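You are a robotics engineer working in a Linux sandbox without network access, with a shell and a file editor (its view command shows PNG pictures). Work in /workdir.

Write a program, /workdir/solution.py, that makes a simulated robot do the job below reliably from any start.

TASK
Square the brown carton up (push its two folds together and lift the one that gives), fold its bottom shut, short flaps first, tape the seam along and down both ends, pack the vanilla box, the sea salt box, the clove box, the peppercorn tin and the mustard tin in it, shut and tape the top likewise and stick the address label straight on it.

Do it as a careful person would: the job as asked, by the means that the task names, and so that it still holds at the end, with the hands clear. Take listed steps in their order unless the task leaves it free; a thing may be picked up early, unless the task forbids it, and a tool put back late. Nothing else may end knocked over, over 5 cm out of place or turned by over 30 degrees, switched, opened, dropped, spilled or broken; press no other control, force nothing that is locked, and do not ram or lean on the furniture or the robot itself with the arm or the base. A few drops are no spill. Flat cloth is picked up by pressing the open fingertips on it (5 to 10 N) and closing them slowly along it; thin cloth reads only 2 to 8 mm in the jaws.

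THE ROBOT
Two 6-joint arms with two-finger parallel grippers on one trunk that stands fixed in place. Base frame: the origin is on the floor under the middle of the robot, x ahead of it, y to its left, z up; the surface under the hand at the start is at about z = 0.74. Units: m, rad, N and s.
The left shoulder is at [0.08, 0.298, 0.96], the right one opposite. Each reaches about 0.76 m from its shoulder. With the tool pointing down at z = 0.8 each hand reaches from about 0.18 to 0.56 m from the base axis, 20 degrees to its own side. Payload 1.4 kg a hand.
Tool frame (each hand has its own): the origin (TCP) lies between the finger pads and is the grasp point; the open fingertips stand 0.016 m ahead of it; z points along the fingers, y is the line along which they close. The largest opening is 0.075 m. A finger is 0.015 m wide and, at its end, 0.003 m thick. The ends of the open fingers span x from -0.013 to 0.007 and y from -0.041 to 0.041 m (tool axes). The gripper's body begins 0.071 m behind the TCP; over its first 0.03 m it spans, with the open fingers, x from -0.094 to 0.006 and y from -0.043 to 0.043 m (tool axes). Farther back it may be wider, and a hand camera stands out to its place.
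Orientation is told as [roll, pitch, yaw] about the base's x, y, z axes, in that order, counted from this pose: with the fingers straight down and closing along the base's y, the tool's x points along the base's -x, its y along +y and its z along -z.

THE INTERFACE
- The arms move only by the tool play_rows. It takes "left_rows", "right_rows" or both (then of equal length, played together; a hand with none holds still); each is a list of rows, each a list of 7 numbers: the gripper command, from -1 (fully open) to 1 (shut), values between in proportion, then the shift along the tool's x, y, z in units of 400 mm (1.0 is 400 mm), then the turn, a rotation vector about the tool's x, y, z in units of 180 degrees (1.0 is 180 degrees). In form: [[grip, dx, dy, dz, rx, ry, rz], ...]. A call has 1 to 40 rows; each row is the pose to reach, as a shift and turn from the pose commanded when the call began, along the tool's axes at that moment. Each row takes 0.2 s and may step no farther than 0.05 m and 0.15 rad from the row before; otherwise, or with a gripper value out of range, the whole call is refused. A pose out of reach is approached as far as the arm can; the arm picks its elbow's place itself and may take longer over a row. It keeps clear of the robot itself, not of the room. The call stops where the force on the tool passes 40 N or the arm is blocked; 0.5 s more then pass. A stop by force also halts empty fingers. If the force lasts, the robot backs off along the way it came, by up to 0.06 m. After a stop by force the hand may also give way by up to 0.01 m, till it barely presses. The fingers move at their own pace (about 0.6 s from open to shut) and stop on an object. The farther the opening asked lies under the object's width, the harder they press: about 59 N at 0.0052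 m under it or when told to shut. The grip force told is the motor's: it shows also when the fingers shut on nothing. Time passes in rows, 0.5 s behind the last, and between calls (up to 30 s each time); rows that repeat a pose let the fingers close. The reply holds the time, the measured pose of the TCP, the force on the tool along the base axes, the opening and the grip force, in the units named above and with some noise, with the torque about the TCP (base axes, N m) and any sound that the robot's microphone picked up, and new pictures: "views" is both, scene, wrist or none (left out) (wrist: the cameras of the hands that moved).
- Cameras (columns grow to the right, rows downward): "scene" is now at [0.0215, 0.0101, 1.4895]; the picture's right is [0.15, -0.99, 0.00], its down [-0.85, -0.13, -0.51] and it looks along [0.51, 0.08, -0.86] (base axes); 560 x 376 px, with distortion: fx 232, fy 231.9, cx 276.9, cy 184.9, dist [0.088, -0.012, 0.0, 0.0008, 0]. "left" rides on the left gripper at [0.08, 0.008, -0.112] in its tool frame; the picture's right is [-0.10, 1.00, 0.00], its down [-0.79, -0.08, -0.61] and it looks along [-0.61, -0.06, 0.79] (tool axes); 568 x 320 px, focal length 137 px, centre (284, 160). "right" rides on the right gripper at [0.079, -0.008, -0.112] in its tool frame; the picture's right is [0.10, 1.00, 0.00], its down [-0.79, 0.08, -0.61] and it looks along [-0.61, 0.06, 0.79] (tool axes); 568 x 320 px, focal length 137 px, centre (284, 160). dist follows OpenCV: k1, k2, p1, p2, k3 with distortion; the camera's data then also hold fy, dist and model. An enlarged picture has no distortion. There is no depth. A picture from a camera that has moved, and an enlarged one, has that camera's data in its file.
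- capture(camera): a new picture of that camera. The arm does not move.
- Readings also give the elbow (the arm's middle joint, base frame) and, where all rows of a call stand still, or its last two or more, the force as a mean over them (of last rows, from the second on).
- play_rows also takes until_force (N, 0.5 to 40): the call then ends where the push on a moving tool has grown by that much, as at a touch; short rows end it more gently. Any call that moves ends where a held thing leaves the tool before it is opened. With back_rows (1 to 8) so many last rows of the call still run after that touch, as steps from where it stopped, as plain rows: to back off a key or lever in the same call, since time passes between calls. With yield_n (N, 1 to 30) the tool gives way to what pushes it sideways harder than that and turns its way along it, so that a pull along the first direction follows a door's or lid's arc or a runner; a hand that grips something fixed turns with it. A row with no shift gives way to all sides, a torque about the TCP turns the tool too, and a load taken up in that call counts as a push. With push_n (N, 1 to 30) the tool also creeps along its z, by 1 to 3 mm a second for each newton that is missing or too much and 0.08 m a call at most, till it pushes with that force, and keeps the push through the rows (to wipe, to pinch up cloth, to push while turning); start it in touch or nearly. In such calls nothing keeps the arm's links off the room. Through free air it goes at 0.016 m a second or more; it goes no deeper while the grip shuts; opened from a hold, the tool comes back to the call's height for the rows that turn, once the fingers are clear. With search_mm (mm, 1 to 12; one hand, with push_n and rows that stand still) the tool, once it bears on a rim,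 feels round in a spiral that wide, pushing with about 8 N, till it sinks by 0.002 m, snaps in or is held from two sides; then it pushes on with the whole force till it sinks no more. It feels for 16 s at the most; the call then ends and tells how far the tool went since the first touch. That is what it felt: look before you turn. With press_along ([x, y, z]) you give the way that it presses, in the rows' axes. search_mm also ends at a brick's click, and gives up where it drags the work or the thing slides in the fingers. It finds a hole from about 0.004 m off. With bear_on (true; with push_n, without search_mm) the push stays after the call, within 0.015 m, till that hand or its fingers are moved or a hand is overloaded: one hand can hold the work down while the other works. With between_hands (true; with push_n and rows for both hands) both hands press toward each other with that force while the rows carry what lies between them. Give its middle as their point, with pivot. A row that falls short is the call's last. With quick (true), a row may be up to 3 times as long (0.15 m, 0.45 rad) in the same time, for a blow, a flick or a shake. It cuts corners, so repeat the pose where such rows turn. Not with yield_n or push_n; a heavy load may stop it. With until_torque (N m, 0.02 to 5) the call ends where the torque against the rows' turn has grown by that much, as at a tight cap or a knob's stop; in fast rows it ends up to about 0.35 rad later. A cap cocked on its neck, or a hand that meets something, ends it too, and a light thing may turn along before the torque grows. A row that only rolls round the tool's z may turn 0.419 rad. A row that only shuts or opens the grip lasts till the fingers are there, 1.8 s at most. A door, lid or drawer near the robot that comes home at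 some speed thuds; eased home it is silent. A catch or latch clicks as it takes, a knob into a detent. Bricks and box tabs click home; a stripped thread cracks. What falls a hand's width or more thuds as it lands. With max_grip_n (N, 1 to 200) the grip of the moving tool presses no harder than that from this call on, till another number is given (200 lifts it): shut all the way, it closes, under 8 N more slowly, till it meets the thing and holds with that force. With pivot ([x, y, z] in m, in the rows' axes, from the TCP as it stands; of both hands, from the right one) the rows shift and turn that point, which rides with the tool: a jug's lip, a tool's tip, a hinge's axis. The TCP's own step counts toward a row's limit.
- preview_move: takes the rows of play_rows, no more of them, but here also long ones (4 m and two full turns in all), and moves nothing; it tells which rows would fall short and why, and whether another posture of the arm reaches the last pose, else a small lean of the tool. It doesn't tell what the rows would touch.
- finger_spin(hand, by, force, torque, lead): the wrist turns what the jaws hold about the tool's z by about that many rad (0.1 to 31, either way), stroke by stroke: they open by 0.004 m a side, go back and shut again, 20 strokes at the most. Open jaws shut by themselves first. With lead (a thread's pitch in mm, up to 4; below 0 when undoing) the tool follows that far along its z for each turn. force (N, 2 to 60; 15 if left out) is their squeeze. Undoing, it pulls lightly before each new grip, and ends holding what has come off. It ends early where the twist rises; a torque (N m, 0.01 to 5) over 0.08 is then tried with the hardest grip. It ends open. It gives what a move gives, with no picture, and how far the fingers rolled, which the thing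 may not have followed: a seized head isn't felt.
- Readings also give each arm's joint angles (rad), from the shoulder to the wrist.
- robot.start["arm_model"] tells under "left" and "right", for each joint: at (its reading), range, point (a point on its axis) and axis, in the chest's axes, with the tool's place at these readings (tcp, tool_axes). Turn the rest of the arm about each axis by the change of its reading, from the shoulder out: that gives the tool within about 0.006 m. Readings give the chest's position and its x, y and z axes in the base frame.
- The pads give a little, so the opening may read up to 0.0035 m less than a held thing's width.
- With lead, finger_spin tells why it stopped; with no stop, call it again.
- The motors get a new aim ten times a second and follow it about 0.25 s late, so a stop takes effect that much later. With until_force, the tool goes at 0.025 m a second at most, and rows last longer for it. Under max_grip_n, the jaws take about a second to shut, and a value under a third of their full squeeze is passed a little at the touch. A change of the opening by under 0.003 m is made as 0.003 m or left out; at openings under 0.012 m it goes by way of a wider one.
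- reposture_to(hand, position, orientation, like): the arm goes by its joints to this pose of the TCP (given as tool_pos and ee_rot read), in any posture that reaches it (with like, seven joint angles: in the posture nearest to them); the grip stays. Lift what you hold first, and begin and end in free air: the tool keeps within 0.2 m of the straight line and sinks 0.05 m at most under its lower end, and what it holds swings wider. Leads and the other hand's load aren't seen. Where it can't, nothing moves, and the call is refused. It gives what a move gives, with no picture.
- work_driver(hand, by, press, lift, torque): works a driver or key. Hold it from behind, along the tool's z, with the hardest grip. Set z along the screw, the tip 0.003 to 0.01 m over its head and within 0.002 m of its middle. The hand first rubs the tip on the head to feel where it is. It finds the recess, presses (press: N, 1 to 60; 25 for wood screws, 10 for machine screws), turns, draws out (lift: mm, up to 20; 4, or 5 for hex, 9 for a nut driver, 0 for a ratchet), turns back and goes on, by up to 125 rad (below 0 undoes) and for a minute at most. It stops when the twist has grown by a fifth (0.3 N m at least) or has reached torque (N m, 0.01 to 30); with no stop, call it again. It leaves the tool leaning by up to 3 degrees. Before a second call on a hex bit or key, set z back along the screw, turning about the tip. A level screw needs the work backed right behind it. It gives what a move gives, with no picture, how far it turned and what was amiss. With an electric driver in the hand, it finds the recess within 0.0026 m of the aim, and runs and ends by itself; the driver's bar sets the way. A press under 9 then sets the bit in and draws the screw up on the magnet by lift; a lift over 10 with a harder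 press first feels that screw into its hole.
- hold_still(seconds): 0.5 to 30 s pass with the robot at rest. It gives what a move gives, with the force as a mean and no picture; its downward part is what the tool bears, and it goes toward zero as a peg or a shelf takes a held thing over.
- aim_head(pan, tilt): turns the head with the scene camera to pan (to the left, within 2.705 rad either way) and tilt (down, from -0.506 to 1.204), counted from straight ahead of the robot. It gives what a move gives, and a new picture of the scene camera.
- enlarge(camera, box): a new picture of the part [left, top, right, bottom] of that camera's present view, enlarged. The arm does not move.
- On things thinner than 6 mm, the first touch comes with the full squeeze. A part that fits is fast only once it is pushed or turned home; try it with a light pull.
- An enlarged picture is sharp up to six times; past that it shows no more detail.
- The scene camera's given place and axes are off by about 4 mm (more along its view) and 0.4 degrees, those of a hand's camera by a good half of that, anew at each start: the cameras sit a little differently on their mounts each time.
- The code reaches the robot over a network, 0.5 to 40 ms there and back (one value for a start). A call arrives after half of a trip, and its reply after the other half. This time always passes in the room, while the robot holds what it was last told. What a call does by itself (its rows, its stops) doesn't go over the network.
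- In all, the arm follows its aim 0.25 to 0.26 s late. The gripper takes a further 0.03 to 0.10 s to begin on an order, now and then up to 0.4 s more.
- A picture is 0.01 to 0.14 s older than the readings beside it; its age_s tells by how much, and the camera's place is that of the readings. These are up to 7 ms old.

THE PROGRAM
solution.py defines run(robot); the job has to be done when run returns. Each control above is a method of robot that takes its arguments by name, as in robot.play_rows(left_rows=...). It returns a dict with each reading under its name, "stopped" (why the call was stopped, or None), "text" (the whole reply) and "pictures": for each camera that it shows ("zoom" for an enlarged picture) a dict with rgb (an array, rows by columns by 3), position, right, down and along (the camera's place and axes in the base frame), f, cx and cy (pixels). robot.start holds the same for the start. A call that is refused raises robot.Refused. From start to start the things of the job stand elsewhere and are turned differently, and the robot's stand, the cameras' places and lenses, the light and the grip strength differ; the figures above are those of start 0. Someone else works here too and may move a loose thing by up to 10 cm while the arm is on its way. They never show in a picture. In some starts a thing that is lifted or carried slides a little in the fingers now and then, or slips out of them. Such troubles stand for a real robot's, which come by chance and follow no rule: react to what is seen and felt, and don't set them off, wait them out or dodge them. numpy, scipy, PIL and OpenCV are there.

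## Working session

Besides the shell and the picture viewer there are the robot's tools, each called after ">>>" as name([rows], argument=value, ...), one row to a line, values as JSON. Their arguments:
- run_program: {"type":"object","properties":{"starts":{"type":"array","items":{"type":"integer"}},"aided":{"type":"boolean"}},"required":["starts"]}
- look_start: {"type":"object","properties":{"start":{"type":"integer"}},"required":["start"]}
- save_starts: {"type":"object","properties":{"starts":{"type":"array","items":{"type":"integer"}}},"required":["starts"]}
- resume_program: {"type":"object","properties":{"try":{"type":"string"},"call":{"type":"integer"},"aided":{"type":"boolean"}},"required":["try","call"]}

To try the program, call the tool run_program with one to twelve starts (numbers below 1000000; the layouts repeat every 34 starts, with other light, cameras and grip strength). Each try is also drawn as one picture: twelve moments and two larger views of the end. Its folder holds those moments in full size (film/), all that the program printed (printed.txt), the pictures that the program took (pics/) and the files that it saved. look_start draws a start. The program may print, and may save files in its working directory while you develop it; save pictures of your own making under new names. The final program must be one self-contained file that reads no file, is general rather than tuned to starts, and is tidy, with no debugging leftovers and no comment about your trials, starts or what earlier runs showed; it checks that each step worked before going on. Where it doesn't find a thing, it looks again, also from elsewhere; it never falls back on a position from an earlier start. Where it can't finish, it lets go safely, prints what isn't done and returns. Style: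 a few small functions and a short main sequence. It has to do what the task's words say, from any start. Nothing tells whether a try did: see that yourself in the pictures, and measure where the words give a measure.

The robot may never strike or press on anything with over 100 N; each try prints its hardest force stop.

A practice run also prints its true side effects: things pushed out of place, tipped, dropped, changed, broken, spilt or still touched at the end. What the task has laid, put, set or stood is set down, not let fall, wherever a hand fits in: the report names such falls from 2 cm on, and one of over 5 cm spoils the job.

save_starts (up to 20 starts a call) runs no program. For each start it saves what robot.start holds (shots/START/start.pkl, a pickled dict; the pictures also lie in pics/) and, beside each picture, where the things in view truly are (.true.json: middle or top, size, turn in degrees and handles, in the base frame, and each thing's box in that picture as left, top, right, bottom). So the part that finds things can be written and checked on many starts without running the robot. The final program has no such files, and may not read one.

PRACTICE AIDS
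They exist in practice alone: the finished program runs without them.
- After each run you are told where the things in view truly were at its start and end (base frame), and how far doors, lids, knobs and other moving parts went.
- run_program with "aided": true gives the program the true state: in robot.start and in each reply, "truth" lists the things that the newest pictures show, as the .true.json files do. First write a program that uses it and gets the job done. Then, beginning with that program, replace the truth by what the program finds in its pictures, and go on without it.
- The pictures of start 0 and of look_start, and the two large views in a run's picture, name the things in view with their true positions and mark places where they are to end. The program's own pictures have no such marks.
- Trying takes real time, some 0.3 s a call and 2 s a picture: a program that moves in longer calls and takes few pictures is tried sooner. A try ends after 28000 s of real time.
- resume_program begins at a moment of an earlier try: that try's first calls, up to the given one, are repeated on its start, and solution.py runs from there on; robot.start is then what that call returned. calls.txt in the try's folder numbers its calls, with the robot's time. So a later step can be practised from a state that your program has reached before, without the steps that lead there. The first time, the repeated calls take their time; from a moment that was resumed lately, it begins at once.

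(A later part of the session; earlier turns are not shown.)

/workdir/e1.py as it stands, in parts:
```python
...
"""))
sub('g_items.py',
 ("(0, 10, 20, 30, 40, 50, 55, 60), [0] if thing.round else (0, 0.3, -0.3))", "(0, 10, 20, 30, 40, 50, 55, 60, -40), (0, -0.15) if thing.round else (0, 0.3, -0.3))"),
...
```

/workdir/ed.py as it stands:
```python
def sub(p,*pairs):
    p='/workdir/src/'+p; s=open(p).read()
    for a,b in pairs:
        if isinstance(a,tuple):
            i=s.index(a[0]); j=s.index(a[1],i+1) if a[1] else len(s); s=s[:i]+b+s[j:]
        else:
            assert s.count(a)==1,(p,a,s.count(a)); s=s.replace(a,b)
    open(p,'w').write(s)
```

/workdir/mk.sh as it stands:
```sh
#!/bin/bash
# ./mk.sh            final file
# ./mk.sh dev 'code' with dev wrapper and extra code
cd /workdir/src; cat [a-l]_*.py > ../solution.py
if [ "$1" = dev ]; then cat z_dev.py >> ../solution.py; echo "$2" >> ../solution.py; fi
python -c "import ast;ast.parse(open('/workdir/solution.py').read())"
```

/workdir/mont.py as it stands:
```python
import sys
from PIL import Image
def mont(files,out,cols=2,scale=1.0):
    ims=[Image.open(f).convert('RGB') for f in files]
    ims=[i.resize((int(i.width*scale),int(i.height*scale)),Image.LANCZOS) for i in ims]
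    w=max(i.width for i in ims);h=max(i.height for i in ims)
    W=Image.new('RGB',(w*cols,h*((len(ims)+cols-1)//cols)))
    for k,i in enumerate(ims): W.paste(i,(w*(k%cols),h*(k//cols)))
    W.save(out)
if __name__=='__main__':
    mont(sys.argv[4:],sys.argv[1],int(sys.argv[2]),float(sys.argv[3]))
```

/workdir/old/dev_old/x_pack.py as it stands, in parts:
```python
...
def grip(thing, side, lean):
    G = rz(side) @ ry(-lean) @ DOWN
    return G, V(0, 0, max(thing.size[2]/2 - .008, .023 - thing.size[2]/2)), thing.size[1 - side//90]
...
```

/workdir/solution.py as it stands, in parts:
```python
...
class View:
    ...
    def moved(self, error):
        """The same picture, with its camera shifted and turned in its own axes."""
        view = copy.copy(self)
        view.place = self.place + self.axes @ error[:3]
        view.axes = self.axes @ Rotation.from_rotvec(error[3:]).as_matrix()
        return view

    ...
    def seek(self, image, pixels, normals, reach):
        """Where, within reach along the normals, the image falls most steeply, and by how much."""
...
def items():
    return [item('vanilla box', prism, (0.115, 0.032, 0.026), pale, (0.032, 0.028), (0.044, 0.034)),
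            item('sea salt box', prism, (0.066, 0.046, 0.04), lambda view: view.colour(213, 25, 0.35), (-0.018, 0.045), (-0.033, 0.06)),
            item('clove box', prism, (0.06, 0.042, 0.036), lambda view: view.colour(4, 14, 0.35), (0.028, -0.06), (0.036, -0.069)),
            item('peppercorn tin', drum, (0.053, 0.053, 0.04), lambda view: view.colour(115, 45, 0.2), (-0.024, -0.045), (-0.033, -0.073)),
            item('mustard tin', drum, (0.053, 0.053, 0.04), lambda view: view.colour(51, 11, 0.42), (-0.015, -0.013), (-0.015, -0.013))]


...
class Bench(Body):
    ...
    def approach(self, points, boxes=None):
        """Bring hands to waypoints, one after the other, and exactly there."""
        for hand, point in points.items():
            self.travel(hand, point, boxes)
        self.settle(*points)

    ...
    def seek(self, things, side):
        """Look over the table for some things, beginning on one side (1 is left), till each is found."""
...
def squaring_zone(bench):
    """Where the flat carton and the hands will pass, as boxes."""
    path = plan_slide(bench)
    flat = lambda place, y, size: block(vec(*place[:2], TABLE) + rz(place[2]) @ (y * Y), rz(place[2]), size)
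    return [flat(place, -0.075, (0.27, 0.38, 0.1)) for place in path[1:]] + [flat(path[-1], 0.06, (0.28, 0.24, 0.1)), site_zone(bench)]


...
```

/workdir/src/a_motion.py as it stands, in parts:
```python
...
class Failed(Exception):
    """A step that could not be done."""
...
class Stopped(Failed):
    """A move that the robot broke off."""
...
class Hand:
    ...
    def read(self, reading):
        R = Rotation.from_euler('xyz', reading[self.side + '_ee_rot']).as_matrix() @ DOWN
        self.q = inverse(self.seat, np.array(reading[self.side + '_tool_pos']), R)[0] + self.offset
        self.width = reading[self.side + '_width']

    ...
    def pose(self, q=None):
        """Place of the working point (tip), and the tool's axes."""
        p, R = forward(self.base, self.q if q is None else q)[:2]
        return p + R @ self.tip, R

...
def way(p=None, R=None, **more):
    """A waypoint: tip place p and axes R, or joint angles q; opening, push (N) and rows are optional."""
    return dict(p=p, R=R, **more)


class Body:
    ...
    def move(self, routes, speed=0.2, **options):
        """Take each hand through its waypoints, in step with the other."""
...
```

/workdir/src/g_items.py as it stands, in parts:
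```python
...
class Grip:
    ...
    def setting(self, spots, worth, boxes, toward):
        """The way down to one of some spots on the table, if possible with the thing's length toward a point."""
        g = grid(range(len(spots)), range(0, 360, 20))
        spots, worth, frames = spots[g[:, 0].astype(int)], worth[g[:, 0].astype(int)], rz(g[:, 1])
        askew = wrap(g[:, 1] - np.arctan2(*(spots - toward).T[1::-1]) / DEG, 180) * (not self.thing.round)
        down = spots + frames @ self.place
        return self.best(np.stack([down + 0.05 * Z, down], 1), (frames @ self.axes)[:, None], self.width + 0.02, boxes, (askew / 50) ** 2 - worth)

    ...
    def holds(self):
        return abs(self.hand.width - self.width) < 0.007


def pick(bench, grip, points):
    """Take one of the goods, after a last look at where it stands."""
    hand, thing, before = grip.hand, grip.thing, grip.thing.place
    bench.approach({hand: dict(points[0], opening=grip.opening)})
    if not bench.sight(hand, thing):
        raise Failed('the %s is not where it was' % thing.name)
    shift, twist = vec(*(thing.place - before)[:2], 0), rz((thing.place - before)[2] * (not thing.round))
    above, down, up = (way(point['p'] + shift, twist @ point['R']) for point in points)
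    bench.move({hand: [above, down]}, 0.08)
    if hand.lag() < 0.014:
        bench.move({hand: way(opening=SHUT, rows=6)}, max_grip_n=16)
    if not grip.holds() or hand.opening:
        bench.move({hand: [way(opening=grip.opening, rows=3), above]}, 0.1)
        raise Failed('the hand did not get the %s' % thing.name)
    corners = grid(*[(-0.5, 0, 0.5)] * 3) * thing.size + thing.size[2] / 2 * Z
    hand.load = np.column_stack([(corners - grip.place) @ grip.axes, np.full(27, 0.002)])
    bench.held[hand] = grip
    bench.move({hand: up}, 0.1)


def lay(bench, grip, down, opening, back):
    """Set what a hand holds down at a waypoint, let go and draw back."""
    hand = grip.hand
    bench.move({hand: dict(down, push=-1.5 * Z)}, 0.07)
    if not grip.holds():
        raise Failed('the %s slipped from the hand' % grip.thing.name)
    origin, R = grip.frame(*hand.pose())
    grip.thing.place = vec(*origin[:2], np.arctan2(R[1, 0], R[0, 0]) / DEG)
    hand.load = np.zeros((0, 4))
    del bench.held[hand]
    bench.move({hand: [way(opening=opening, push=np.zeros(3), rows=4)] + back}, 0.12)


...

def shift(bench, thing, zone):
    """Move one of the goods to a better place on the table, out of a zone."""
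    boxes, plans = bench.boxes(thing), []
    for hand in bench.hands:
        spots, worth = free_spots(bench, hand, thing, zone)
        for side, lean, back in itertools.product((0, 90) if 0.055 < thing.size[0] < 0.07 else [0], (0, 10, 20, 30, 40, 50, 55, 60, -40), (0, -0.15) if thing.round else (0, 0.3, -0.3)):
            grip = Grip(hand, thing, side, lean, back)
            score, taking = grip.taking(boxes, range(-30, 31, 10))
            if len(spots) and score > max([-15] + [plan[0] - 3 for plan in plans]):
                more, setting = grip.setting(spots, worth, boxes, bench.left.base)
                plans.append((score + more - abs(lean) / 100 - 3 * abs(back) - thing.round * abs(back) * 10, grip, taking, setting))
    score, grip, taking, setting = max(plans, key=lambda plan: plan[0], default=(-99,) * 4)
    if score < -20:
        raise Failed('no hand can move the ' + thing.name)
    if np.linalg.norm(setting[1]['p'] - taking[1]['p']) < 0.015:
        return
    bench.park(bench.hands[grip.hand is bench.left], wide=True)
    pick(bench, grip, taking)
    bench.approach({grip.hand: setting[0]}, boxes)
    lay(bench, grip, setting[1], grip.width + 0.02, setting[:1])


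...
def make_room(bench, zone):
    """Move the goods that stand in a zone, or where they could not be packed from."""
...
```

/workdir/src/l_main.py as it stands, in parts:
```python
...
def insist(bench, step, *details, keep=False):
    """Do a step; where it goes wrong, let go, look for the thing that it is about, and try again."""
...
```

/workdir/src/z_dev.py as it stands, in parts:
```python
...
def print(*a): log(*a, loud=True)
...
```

View /workdir/runs/075_start252/film.png

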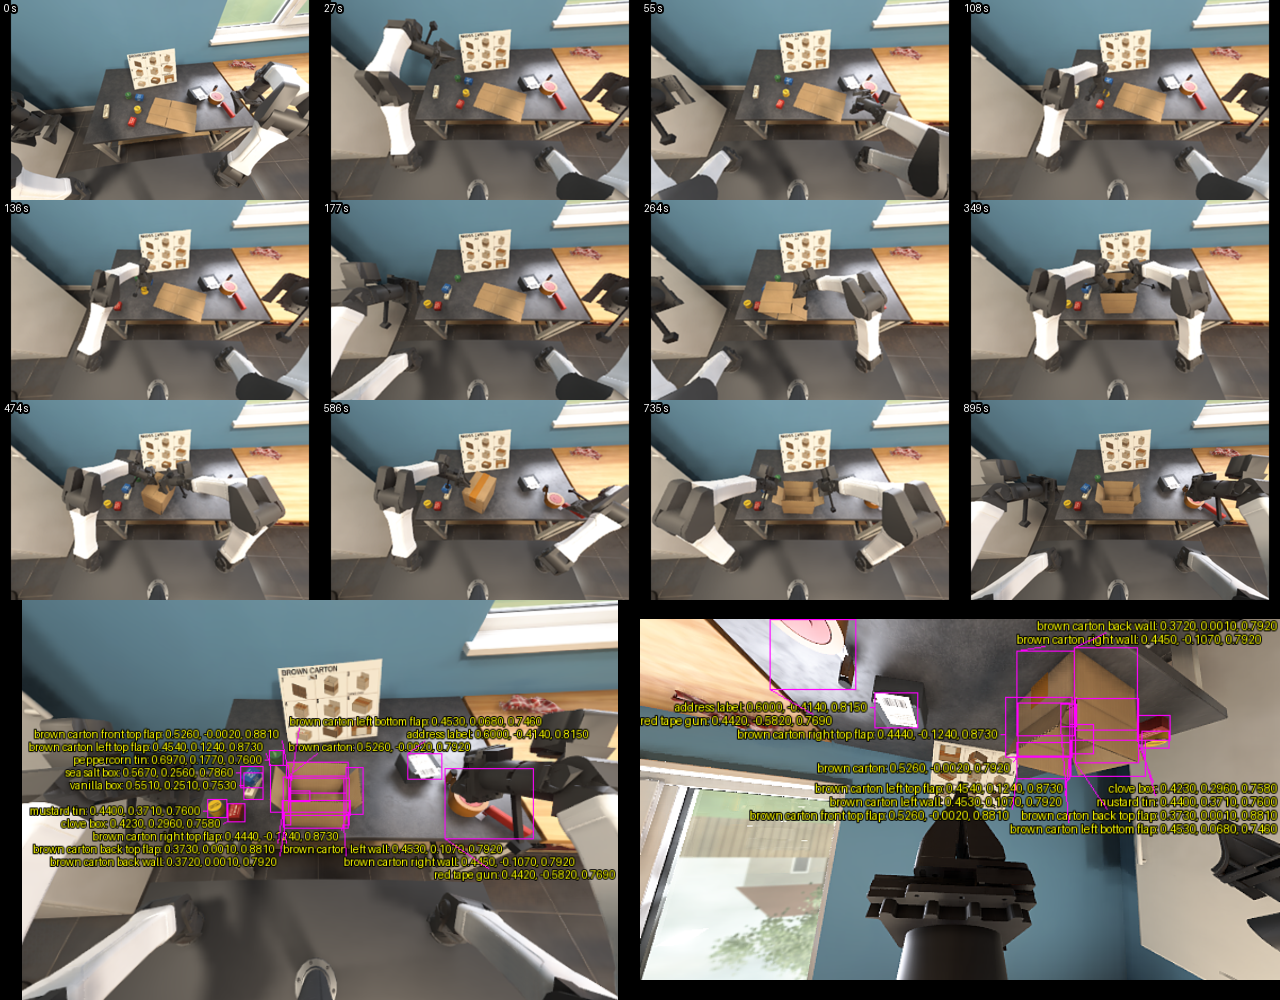

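```bash
cd /workdir && sed -n 40,90p runs/075_start252/calls.txt | cut -c1-170; python mont.py /tmp/m1.png 2 1 runs/075_start252/pics/{006_zoom,007_zoom,051_left,064_left,077_left,089_zoom}.png; cat src/e_bench.py
```

```text
40 108.6 s capture
41 110.4 s play_rows
42 114.3 s play_rows
43 115.4 s play_rows
44 116.8 s play_rows
45 117.7 s play_rows
46 119.0 s play_rows
47 121.0 s play_rows
48 128.5 s play_rows
49 129.4 s play_rows
50 129.4 s capture
51 131.2 s play_rows
52 134.5 s play_rows
53 135.6 s play_rows
54 139.0 s play_rows
55 139.9 s play_rows
56 141.2 s play_rows
57 143.1 s play_rows
58 157.1 s play_rows
59 158.1 s play_rows
60 158.1 s capture
61 159.8 s play_rows
62 162.2 s play_rows
63 163.3 s play_rows
64 167.3 s play_rows
65 168.3 s play_rows
66 169.6 s play_rows
67 171.5 s play_rows
68 176.9 s play_rows
69 179.1 s play_rows
70 179.1 s enlarge
71 179.2 s enlarge
72 184.4 s play_rows
73 187.0 s play_rows
74 187.9 s play_rows
75 189.9 s play_rows
76 191.0 s play_rows
77 192.2 s play_rows
78 193.1 s play_rows
79 194.0 s play_rows
80 194.7 s play_rows
81 196.7 s play_rows
82 199.2 s play_rows
83 201.8 s play_rows
84 201.8 s enlarge
85 205.4 s play_rows
86 208.4 s play_rows
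87 209.3 s play_rows
88 212.1 s play_rows
89 214.8 s play_rows
90 215.7 s play_rows


# ---------------------------------------------------------------- the robot at its bench

DECK = [prism(block(vec(0, 0, 0.7), np.eye(3), (0.33, 0.9, 0.39)))]


class Bench(Body):
    """The robot with its cameras, and what it knows of the table."""

    def __init__(self, robot):
        super().__init__(robot)
        self.carton, self.items, self.gun, self.label, self.leaflet = Carton(), items(), tape_gun(), label_on_feeder(), leaflet()
        self.errors = {camera: np.zeros(6) for camera in ('scene', 'left', 'right')}
        self.eyes = {h.side: View(robot.start['pictures'][h.side]).carried(h.told(h.q), (np.zeros(3), np.eye(3))) for h in self.hands}
        self.casts = {camera: colour_cast(self.unhidden(View(picture))) for camera, picture in robot.start['pictures'].items()}
        self.scene, self.packed, self.held = None, [], {}
        self.low, self.high = vec(0.19, -0.8), vec(0.9, 0.8)
        self.pinch_depth = -0.0015
        self.site = self.slant = self.gun_home = self.gun_rest = None

    def things(self, *but):
        return [t for t in (self.leaflet, self.carton, self.gun, self.label, *self.items) if t.place is not None and t not in but]

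    def boxes(self, *but):
        """The table and what is on it, as obstacles."""
        return [upright(0.6, 0, (1.2, 2, 0.1), TABLE - 0.104)] + [box for thing in self.things(*but) for box in thing.boxes()]

    def inside(self, points):
        """How far points lie inside the edges of the table."""
        return np.minimum(points[..., :2] - self.low, self.high - points[..., :2]).min(-1)

    def travel(self, hand, point, boxes=None, speed=0.25):
        """Bring a hand through free air to a waypoint."""
        target, margin = (point['q'], 0) if 'q' in point else hand.solve(point['p'], point['R'])
        if margin < -0.01:
            raise Failed('the %s hand cannot reach %s' % (hand.side, point['p'].round(3)))
        opening = point.get('opening', hand.opening)
        boxes = (self.boxes() if boxes is None else boxes) + arm_boxes(self.hands[hand is self.left]) + TRUNK
        for last in (False, True):
            path = route(hand, target, boxes, max(opening, hand.opening))
            try:
                return self.move({hand: [way(q=q, opening=opening, push=np.zeros(3)) for q in path]}, speed)
            except Stopped:
                if last or len(hand.load):
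                    raise

    def approach(self, points, boxes=None):
        """Bring hands to waypoints, one after the other, and exactly there."""
        for hand, point in points.items():
            self.travel(hand, point, boxes)
        self.settle(*points)

    def park(self, *hands, wide=False):
        """Take hands to their own sides, out of the view of the carton or, if wide, of the whole table."""
        for hand in sorted(hands or self.hands, key=lambda hand: hand.sign * hand.pose()[0][1] > -0.1):
            hand.tip = np.zeros(3)
            place = vec(0.25, 0.45 * hand.sign, 1.1) if wide else vec(0.32, 0.31 * hand.sign, 1.04)
            if np.linalg.norm(hand.pose(hand.goal)[0] - place) > 0.02:
                self.travel(hand, way(place, attitude(hand.sign * (30 if wide else -15), 45)))

    def unhidden(self, view):
        """A view without what the robot itself hides."""
        for hand in self.hands:
            centres, radii = arm_spheres(hand, hand.q, hand.width)
            apart = np.linalg.norm(centres - view.place, axis=1) > radii + 0.06
            apart[len(radii) - len(hand.load):] = False
            view = view.behind(centres[apart], radii[apart] + 0.006)
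        return view.without(DECK)

    def enlarged(self, camera, view, points):
        """The part of a camera's view that holds some points, enlarged."""
        pixels, size = view.project(points.reshape(-1, 3)), vec(*view.free.shape[::-1])
        low, high = np.nanmin(pixels, 0), np.nanmax(pixels, 0)
        half = size * np.clip(((high - low) / size).max(), 1 / 6, 1) / 2
        middle = np.clip((low + high) / 2, half, size - half)
        reply = self.robot.enlarge(camera=camera, box=np.concatenate([middle - half, middle + half]).round().astype(int).tolist())
        return View(reply['pictures']['zoom'], self.casts[camera])

    def zoom(self, points):
        """An enlarged scene picture that holds these points."""
        return self.unhidden(self.enlarged('scene', self.scene.moved(self.errors['scene']), points).moved(self.errors['scene']))

    def close_up(self, thing, margin=0.04):
        """An enlarged scene picture of a thing alone."""
        corners = np.vstack([solid.reshape(-1, 3) for solid in thing.outline()])
        return self.alone(self.zoom(corners[:, None] + margin * grid((-1, 1), (-1, 1), [0])), thing)

    def glance(self, hand, points=None):
        """A picture from a hand's camera, enlarged round some points if these are given."""
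        pose = forward(hand.base, hand.q)[:2]
        if points is None:
            view = View(self.robot.capture(camera=hand.side)['pictures'][hand.side], self.casts[hand.side])
        else:
            view = self.enlarged(hand.side, self.eyes[hand.side], (points - pose[0]) @ pose[1])
        return self.unhidden(view.carried(hand.told(hand.q), pose).moved(self.errors[hand.side]))

    def alone(self, view, thing):
        """A view without the other things."""
        return view.without([solid for other in self.things(thing, *self.packed) for solid in other.outline()], 1)

    def views(self, side):
        """Views of the table: its half on one side, the other half, all of it, and what the hands see."""
        self.park(*[hand for hand in self.hands if not hand.push.any() and not len(hand.load)], wide=True)
        for xs, ys in [((0.2, 0.78), (-0.17, 0.62)), ((0.22, 0.85), (-0.68, -0.02))][::side] + [((0.18, 0.95), (-0.7, 0.7))]:
            yield self.zoom(grid(xs, ys, [0.76]))
        for hand in self.hands[::side]:
            if not hand.push.any() and not len(hand.load):
                self.travel(hand, way(vec(0.3, 0.25 * hand.sign, 0.98), attitude(0, 0)))
                view = self.glance(hand)
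                self.park(hand, wide=True)
                yield view

    def seek(self, things, side):
        """Look over the table for some things, beginning on one side (1 is left), till each is found."""
        sure = {thing: 0.0 for thing in things}
        for count, view in enumerate(self.views(side)):
            for thing in things:
                place, quality = thing.find(self.alone(view, thing), self.low - 0.03, self.high + 0.03) if sure[thing] < 0.55 else (None, 0)
                if quality > max(sure[thing], thing.least):
                    thing.place, sure[thing] = place, quality
            if min(sure.values()) > (0 if count else 0.55):
                return
        raise Lost('cannot find the ' + ' and the '.join(thing.name for thing in things if not sure[thing]))

    def sight(self, hand, thing):
        """Place a thing exactly with a hand's camera, and tell whether it is where it was thought to be."""
        view = self.alone(self.glance(hand), thing)
        image = thing.image(view, thing.place)
        place, met = thing.fit(view, image, thing.place)
        there = (met > 0.4 or met > 0.15 and view.contrast(image, thing.solids(place)) > 0.45) and np.linalg.norm(place[:2] - thing.place[:2]) < 0.02
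        if there:
            thing.place = place
        return there

    @staticmethod
    def measure_carton(view, carton, shear, flaps):
        """Fit a carton to a view, with its shear and high flaps free by so many degrees; gives it and how well it fits."""
        shaped = lambda n: carton.but(place=n[:3], shear=n[3], low=n[4:8], high=n[8:])
        model = lambda n: [(view, shaped(n).solids())]
        guess = np.concatenate([carton.place, [carton.shear], carton.low, carton.high])
        spread = np.concatenate([(0.02, 0.02, 10, shear), np.where((carton.low > 60) | (carton.shear > 170), 0.01, 2.5), np.full(4, flaps)])
        rough, _ = match(model, [carton.image(view, carton.place)], guess, spread, (0.03, 0.025, 0.02, 0.012, 0.008))
        numbers, met = match(model, [np.sqrt(np.maximum(warmth(view), 0.01))], guess, spread, (0.005, 0.004, 0.004), rough)
        return shaped(numbers), met[0]

    def see_carton(self, shear=None, flaps=4.0, doubts=()):
        """Take the hands away and look where the carton is and how it is bent; doubts are other angles that its high flaps may have.
        Where it is not as it was thought to be, look for it all over the table, also turned round or, if it lies, sheared."""
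        def look():
            view = self.close_up(carton)
            fits = [self.measure_carton(view, carton.but(high=high), shear or (1.5 if carton.braced() else 8), flaps) for high in (carton.high, *doubts)]
            return max(fits, key=lambda fit: fit[1] + 0.04 * (fit is fits[0]))

        self.park()
        carton, thought = self.carton, self.carton.but()
        measured, met = look()
        for turned, angle in [(0, thought.shear), (90, thought.shear)] if carton.standing else [(0, angle) for angle in (thought.shear, 178.0, 155.0, 125.0)]:
            if met < 0.6:
                carton.yaws, carton.shear = thought.place[2] - np.copysign(turned, thought.place[2] - 30) + np.arange(-48, 49, 6), angle
                with contextlib.suppress(Lost):
                    self.seek([carton], 1)
                    measured, met = max((measured, met), look(), key=lambda fit: fit[1])
        if met < 0.55:
            vars(carton).update(vars(thought))
            raise Failed('the carton does not look as it should')
        carton.place, carton.shear, carton.high = measured.place, measured.shear, measured.high
        return carton
```

View /tmp/m1.png

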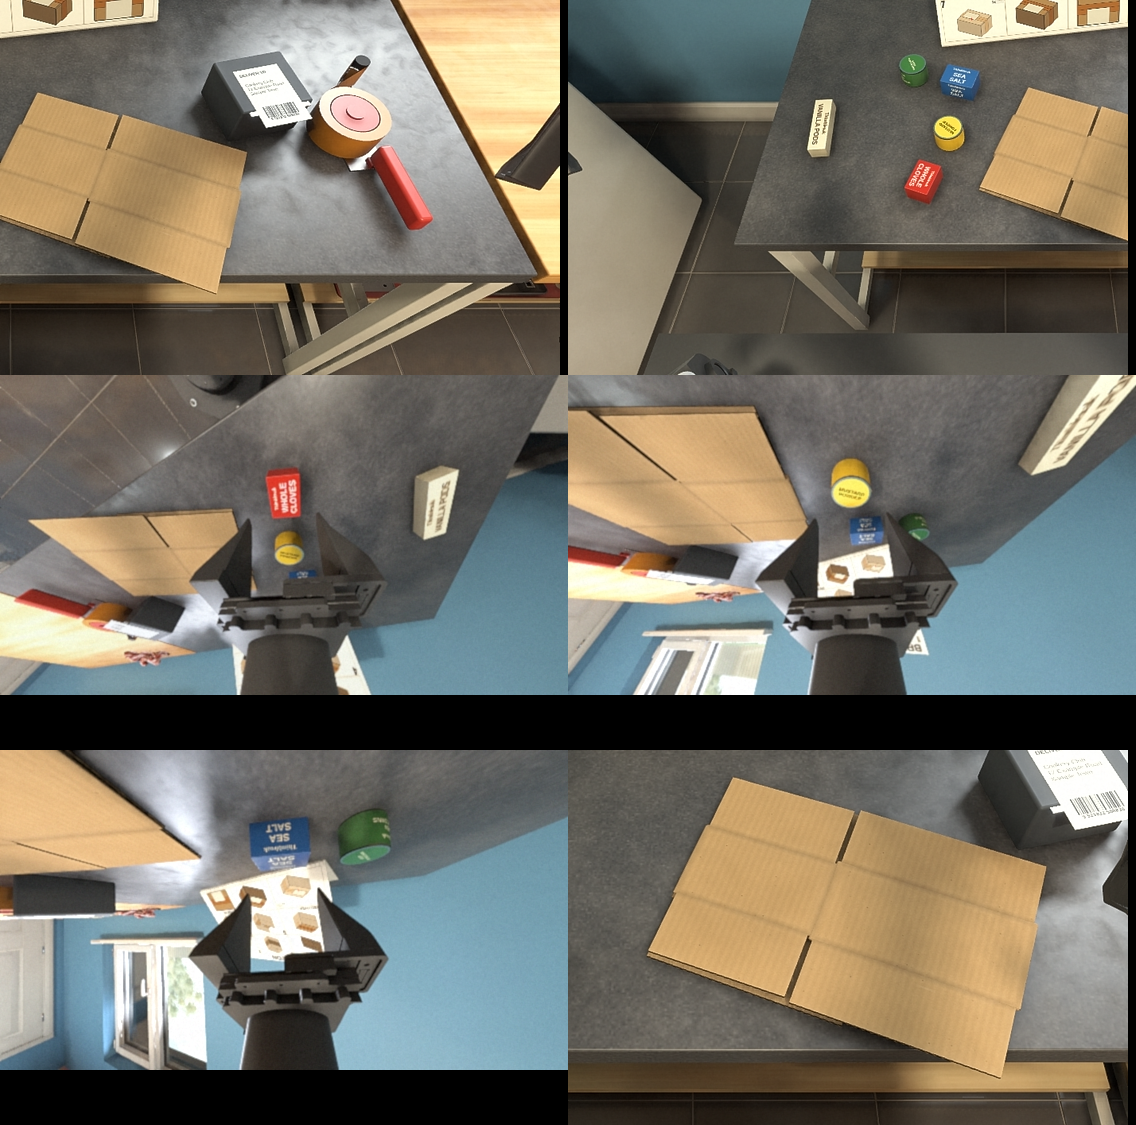

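```bash
cd /workdir && ls runs/075_start252/film; sed -n 1,62p src/l_main.py; python - <<'E'
import cv2,glob,numpy as np
fs=sorted(glob.glob('runs/075_start252/film/*'))
ims=[cv2.imread(f) for f in fs[3:6]]
out=[cv2.resize(i[int(i.shape[0]*.25):int(i.shape[0]*.7),int(i.shape[1]*.22):int(i.shape[1]*.55)],None,fx=2,fy=2,interpolation=cv2.INTER_CUBIC) for i in ims]
cv2.imwrite('/tmp/m2.png',np.hstack(out)); print(ims[0].shape)
E
```

```text
00_0s.png
01_27s.png
02_55s.png
03_108s.png
04_136s.png
05_177s.png
06_264s.png
07_349s.png
08_474s.png
09_586s.png
10_735s.png
11_895s.png


# ---------------------------------------------------------------- the job

def clear_hands(bench, hands):
    """Stop pushing and take empty hands away, whichever of them can go first."""
    nudges = [{hand: way(hand.pose()[0] + 0.012 * vec(0, hand.sign, 1))} for hand in hands]
    for routes in [{hand: way(q=hand.q, push=np.zeros(3)) for hand in hands}] + nudges:
        with contextlib.suppress(Failed):
            bench.move(routes)
    for hand in hands:
        with contextlib.suppress(Failed):
            bench.park(hand)
    bench.park(*hands)
    for hand in hands:
        hand.reckon()


def let_go(bench, keep=False):
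    """Set down what is held and clear the hands; if keep, the left hand and the gun stay as they are."""
    for hand, held in list(bench.held.items()):
        bench.move({hand: way(opening=SHUT, rows=10)})
        if hand.width < 0.012:
            if isinstance(held, Grip) and bench.carton.standing and distance(hand.pose()[0] * vec(1, 1, 0), upright(*bench.carton.place[:2], (WIDTH, LENGTH, 0))) < 0.001:
                bench.packed.append(held.thing)
            hand.load, hand.mass = np.zeros((0, 4)), 0.0
            del bench.held[hand]
        elif isinstance(held, Grip):
            boxes, held.width = bench.boxes(held.thing), hand.width
            points = held.setting(*free_spots(bench, hand, held.thing, [site_zone(bench)]), boxes, hand.base)[1]
            bench.approach({hand: points[0]}, boxes)
            lay(bench, held, points[1], held.width + 0.02, points[:1])
        elif not keep:
            lay_gun(bench, bench.gun.place, 0.08)
    hands = [hand for hand in bench.hands[keep:] if hand not in bench.held]
    if hands:
        clear_hands(bench, hands)


def insist(bench, step, *details, keep=False):
    """Do a step; where it goes wrong, let go, look for the thing that it is about, and try again."""
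    for attempt in range(5):
        try:
            if attempt:
                let_go(bench, keep)
                if details and isinstance(details[0], Thing) and details[0] not in bench.packed and bench.right not in bench.held:
                    with contextlib.suppress(Lost):
                        bench.seek(details[:1], 1 if details[0] in bench.items else -1)
            return step(bench, *details)
        except Failed as trouble:
            if attempt == 4:
                raise
            print('Trying again:', trouble)


def prepare(bench):
    insist(bench, survey)
    insist(bench, calibrate, np.random.default_rng(0), iter((0.66, 0.62, 0.55, 0.5, 0.4)))
    choose_site(bench)
    choose_slant(bench)
    choose_gun_rest(bench)
    make_room(bench, squaring_zone(bench))
(400, 640, 3)
```

View /tmp/m2.png

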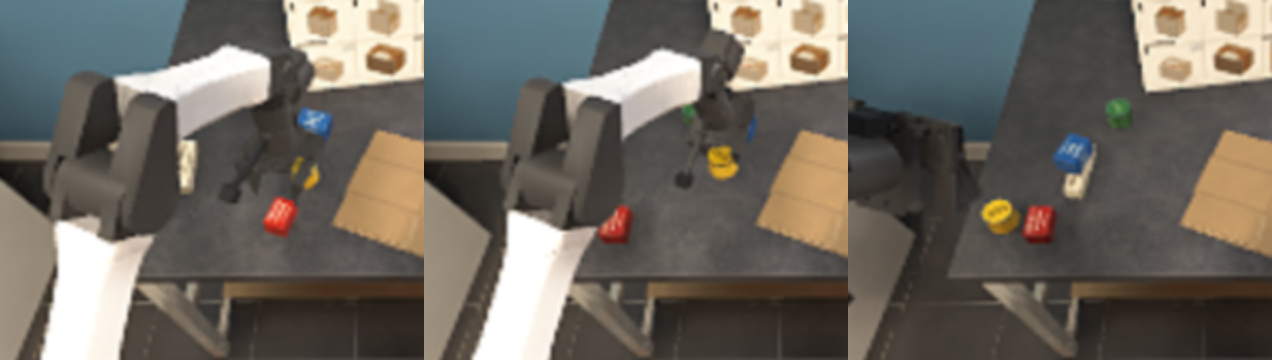

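```bash
cd /workdir && grep -n "^class .*Failed\|^class Failed" -A1 src/*.py && python - <<'E'
from ed import sub
sub('g_items.py',
('''    """Take one of the goods, after a last look at where it stands."""''','''    """Take one of the goods, after a last look at where it stands; gives the way back down to that place."""'''),
('''    bench.move({hand: up}, 0.1)


def lay(bench, grip, down, opening, back):
    """Set what a hand holds down at a waypoint, let go and draw back."""
''','''    bench.move({hand: up}, 0.1)
    return up, down


def lay(bench, grip, down, opening, back, slack=np.inf):
    """Set what a hand holds down at a waypoint, or at most by slack above it, let go and draw back."""
'''),
('''        raise Failed('the %s slipped from the hand' % grip.thing.name)
''','''        raise Failed('the %s slipped from the hand' % grip.thing.name)
    if hand.pose()[0][2] > down['p'][2] + slack:
        raise Stopped('something lies under the ' + grip.thing.name)
'''),
('''def shift(bench, thing, zone):
''','''def review_goods(bench):
    """Look over the goods on the table again, and tell whether any of them has been moved."""
    before = {thing: thing.place for thing in bench.items if thing not in bench.packed}
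    with contextlib.suppress(Lost):
        bench.seek(list(before), 1)
    unmoved = [thing for thing, place in before.items() if not 0.02 < np.linalg.norm((thing.place - place)[:2]) < 0.15]
    for thing in unmoved:
        thing.place = before[thing]
    return len(unmoved) < len(before)


def set_aside(bench, grip, there, back, boxes):
    """Set what a hand holds down on the table; where something is in the way, put it back and look at the goods again."""
    hand = grip.hand
    bench.approach({hand: there[0]}, boxes)
    try:
        lay(bench, grip, there[1], grip.width + 0.02, there[:1], 0.015)
    except Stopped:
        if hand in bench.held and grip.holds():
            bench.move({hand: [way(hand.pose()[0], push=np.zeros(3)), way(there[0]['p'] + 0.02 * Z)]}, 0.07)
            bench.approach({hand: back[0]}, boxes)
            lay(bench, grip, back[1], grip.width + 0.02, back[:1])
            review_goods(bench)
        raise


def shift(bench, thing, zone):
'''),
('''    pick(bench, grip, taking)
    bench.approach({grip.hand: setting[0]}, boxes)
    lay(bench, grip, setting[1], grip.width + 0.02, setting[:1])
''','''    set_aside(bench, grip, setting, pick(bench, grip, taking), boxes)
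'''))
sub('l_main.py',
('''    make_room(bench, squaring_zone(bench))
''','''    make_room(bench, squaring_zone(bench))
    if insist(bench, review_goods):
        make_room(bench, squaring_zone(bench))
'''))
E
./mk.sh; python -c "import ast;ast.parse(open('solution.py').read())"; grep -n "def way" -A8 src/a_motion.py; grep -n "    def move" -A48 src/a_motion.py
python - <<'E'
import cv2,glob,numpy as np
rows=[]
for s in (240,243,246,249,254,258,261,264,267):
    zs=sorted(glob.glob(f'runs/075_start{s}/pics/*_zoom.png'))
    i=cv2.resize(cv2.imread(zs[-1]),(448,300)); cv2.putText(i,str(s)+' '+zs[-1][-12:-9],(5,20),0,0.7,(255,255,255),2); rows.append(i)
cv2.imwrite('/tmp/m3.png',np.vstack([np.hstack(rows[k:k+3]) for k in (0,3,6)]))
E
```

```text
src/a_motion.py:18:class Failed(Exception):
src/a_motion.py-19-    """A step that could not be done."""
--
src/a_motion.py:22:class Lost(Failed):
src/a_motion.py-23-    """A thing that is nowhere to be seen."""
--
src/a_motion.py:26:class Stopped(Failed):
src/a_motion.py-27-    """A move that the robot broke off."""
175:def way(p=None, R=None, **more):
176-    """A waypoint: tip place p and axes R, or joint angles q; opening, push (N) and rows are optional."""
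177-    return dict(p=p, R=R, **more)
178-
179-
180-class Body:
181-    """Moves the two hands through waypoints."""
182-
183-    def __init__(self, robot):
227:    def move(self, routes, speed=0.2, **options):
228-        """Take each hand through its waypoints, in step with the other."""
229-        routes = {h: r if isinstance(r, list) else [r] for h, r in routes.items()}
230-        states = {h: [(h.goal, h.push, h.opening)] for h in routes}
231-        for i in range(max(map(len, routes.values()))):
232-            points = {h: r[i] if i < len(r) else way() for h, r in routes.items()}
233-            count = max(self.rows_needed(h, states[h][-1], points[h], speed) for h in routes)
234-            for h in routes:
235-                states[h] += self.steps(h, states[h][-1], points[h], count)
236-        frames = [{h: (h.command, h.heading, *states[h][0]) for h in routes}]
237-        for i in range(1, len(next(iter(states.values())))):
238-            frame = {}
239-            for h in routes:
240-                q, push, opening = states[h][i]
241-                heading = np.clip(frames[-1][h][1] + (q - states[h][i - 1][0]) / 0.006, -1, 1)
242-                frame[h] = (h.aim(q, push, heading), heading, q, push, opening)
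243-            frames += self.fill(frames[-1], frame)
244-        self.play(frames[1:], **options)
245-
246-    @staticmethod
247-    def fill(before, after):
248-        """The frames that lead to the next one within the step limits of a row."""
249-        count = 1
250-        for h in after:
251-            (p0, R0), (p1, R1) = h.told(before[h][0]), h.told(after[h][0])
252-            count = max(count, int(max(np.linalg.norm(p1 - p0) / 0.046, np.linalg.norm(rotvec(R1 @ R0.T)) / 0.135)) + 1)
253-        return [{h: (before[h][0] + (after[h][0] - before[h][0]) * k / count, *after[h][1:]) for h in after}
254-                for k in range(1, count + 1)]
255-
256-    def send(self, frames, **options):
257-        """Play as many frames as fit in one call; gives the reply and how many were played."""
258-        rows = {}
259-        for h in frames[0]:
260-            (p0, R0), (p, R) = h.told(h.command), h.told(np.array([f[h][0] for f in frames]))
261-            grip = [1 - 2 * min(f[h][4], OPEN) / OPEN for f in frames]
262-            rows[h.side + '_rows'] = np.column_stack([grip, (p - p0) @ R0 / 0.4, rotvec(R0.T @ R) / np.pi])
263-        far = np.any([(np.abs(r[:, 1:4]).max(1) > 0.98) | (np.linalg.norm(r[:, 4:], axis=1) > 0.9) for r in rows.values()], 0)
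264-        count = int(np.argmax(far)) if far.any() else len(far)
265-        reply = self.note(self.robot.play_rows(**{name: r[:count].tolist() for name, r in rows.items()}, **options))
266-        row = re.search(r'(?:stopped in|the arm can:) row (\d+)', reply['text'])
267-        return reply, min(int(row[1]), count) if row else count
268-
269-    def play(self, frames, stalls=3, **options):
270-        """Play frames. A stop ends them, unless an arm only stalled near its course: then both take up their loads again,
271-        the stalled one less of it each time, and go on."""
272-        while frames:
273-            reply, count = self.send(frames[:40], **options)
274-            for h, state in frames[count - 1].items():
275-                h.command, h.heading, h.goal, h.push, h.opening = state
```

View /tmp/m3.png

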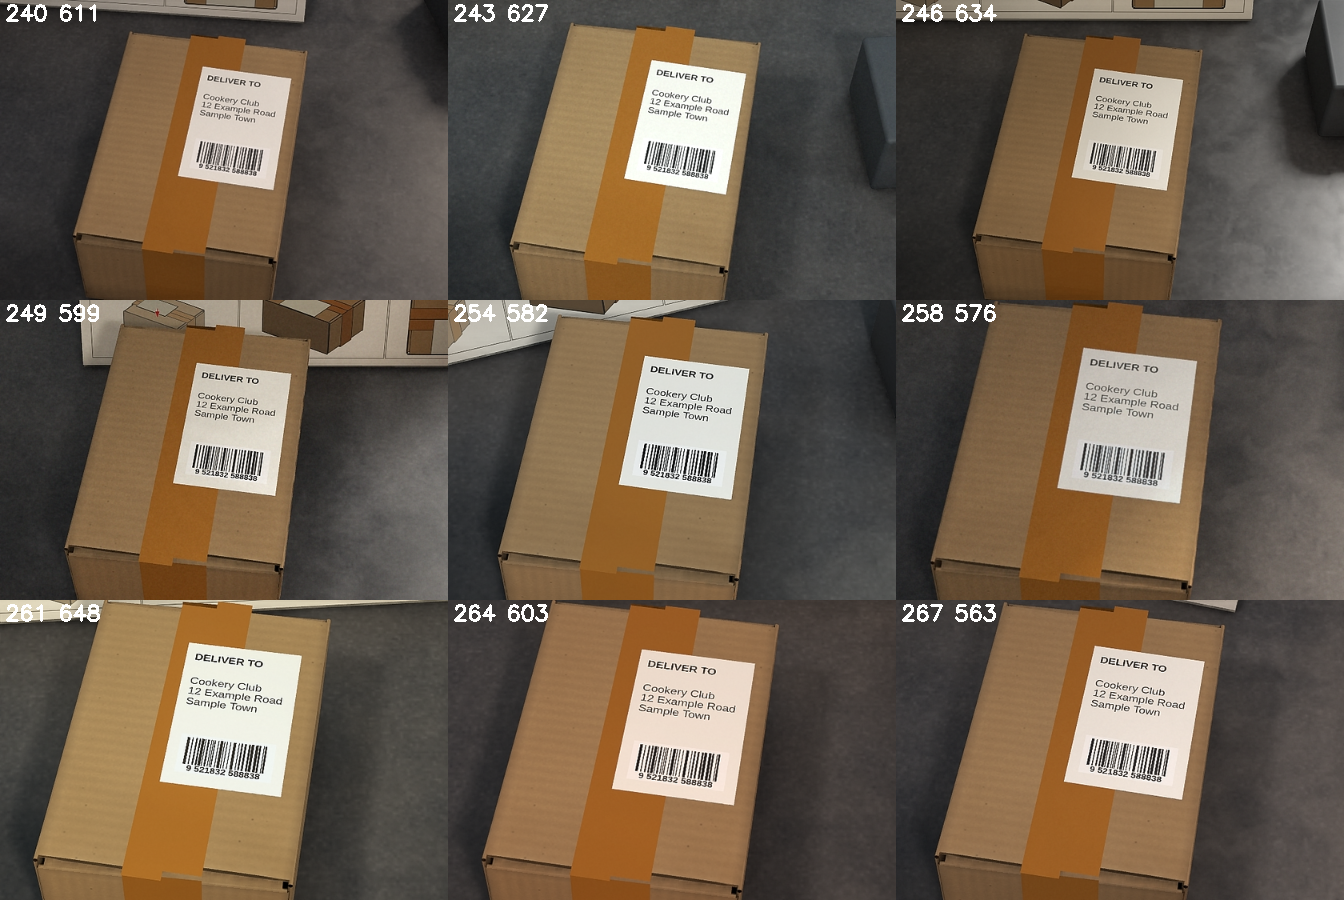

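View /workdir/runs/075_start261/film.png

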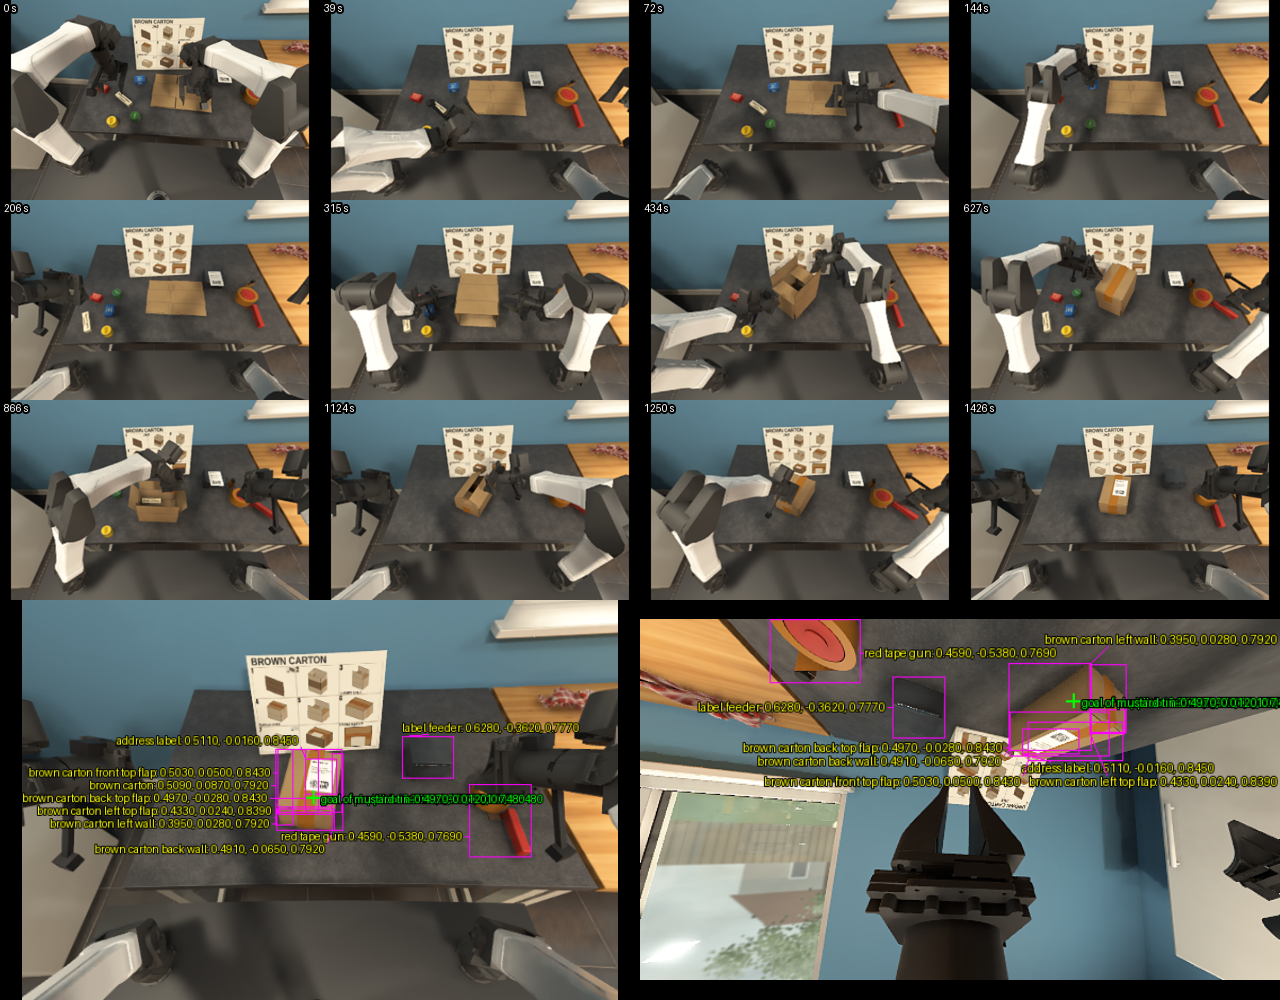

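```bash
cd /workdir && ./mk.sh dev 'LOUD=0; STEPS[1:]=[]' && tail -5 solution.py
```

```text
    except Exception:
        _print(traceback.format_exc()[-900:])
    finally:
        keep('states', (spy.n, 'end', freeze(DEV['b']))); log('END cpu %.0f' % (time.process_time() - DEV['cpu']), tr(DEV['b']), loud=True)
LOUD=0; STEPS[1:]=[]
```

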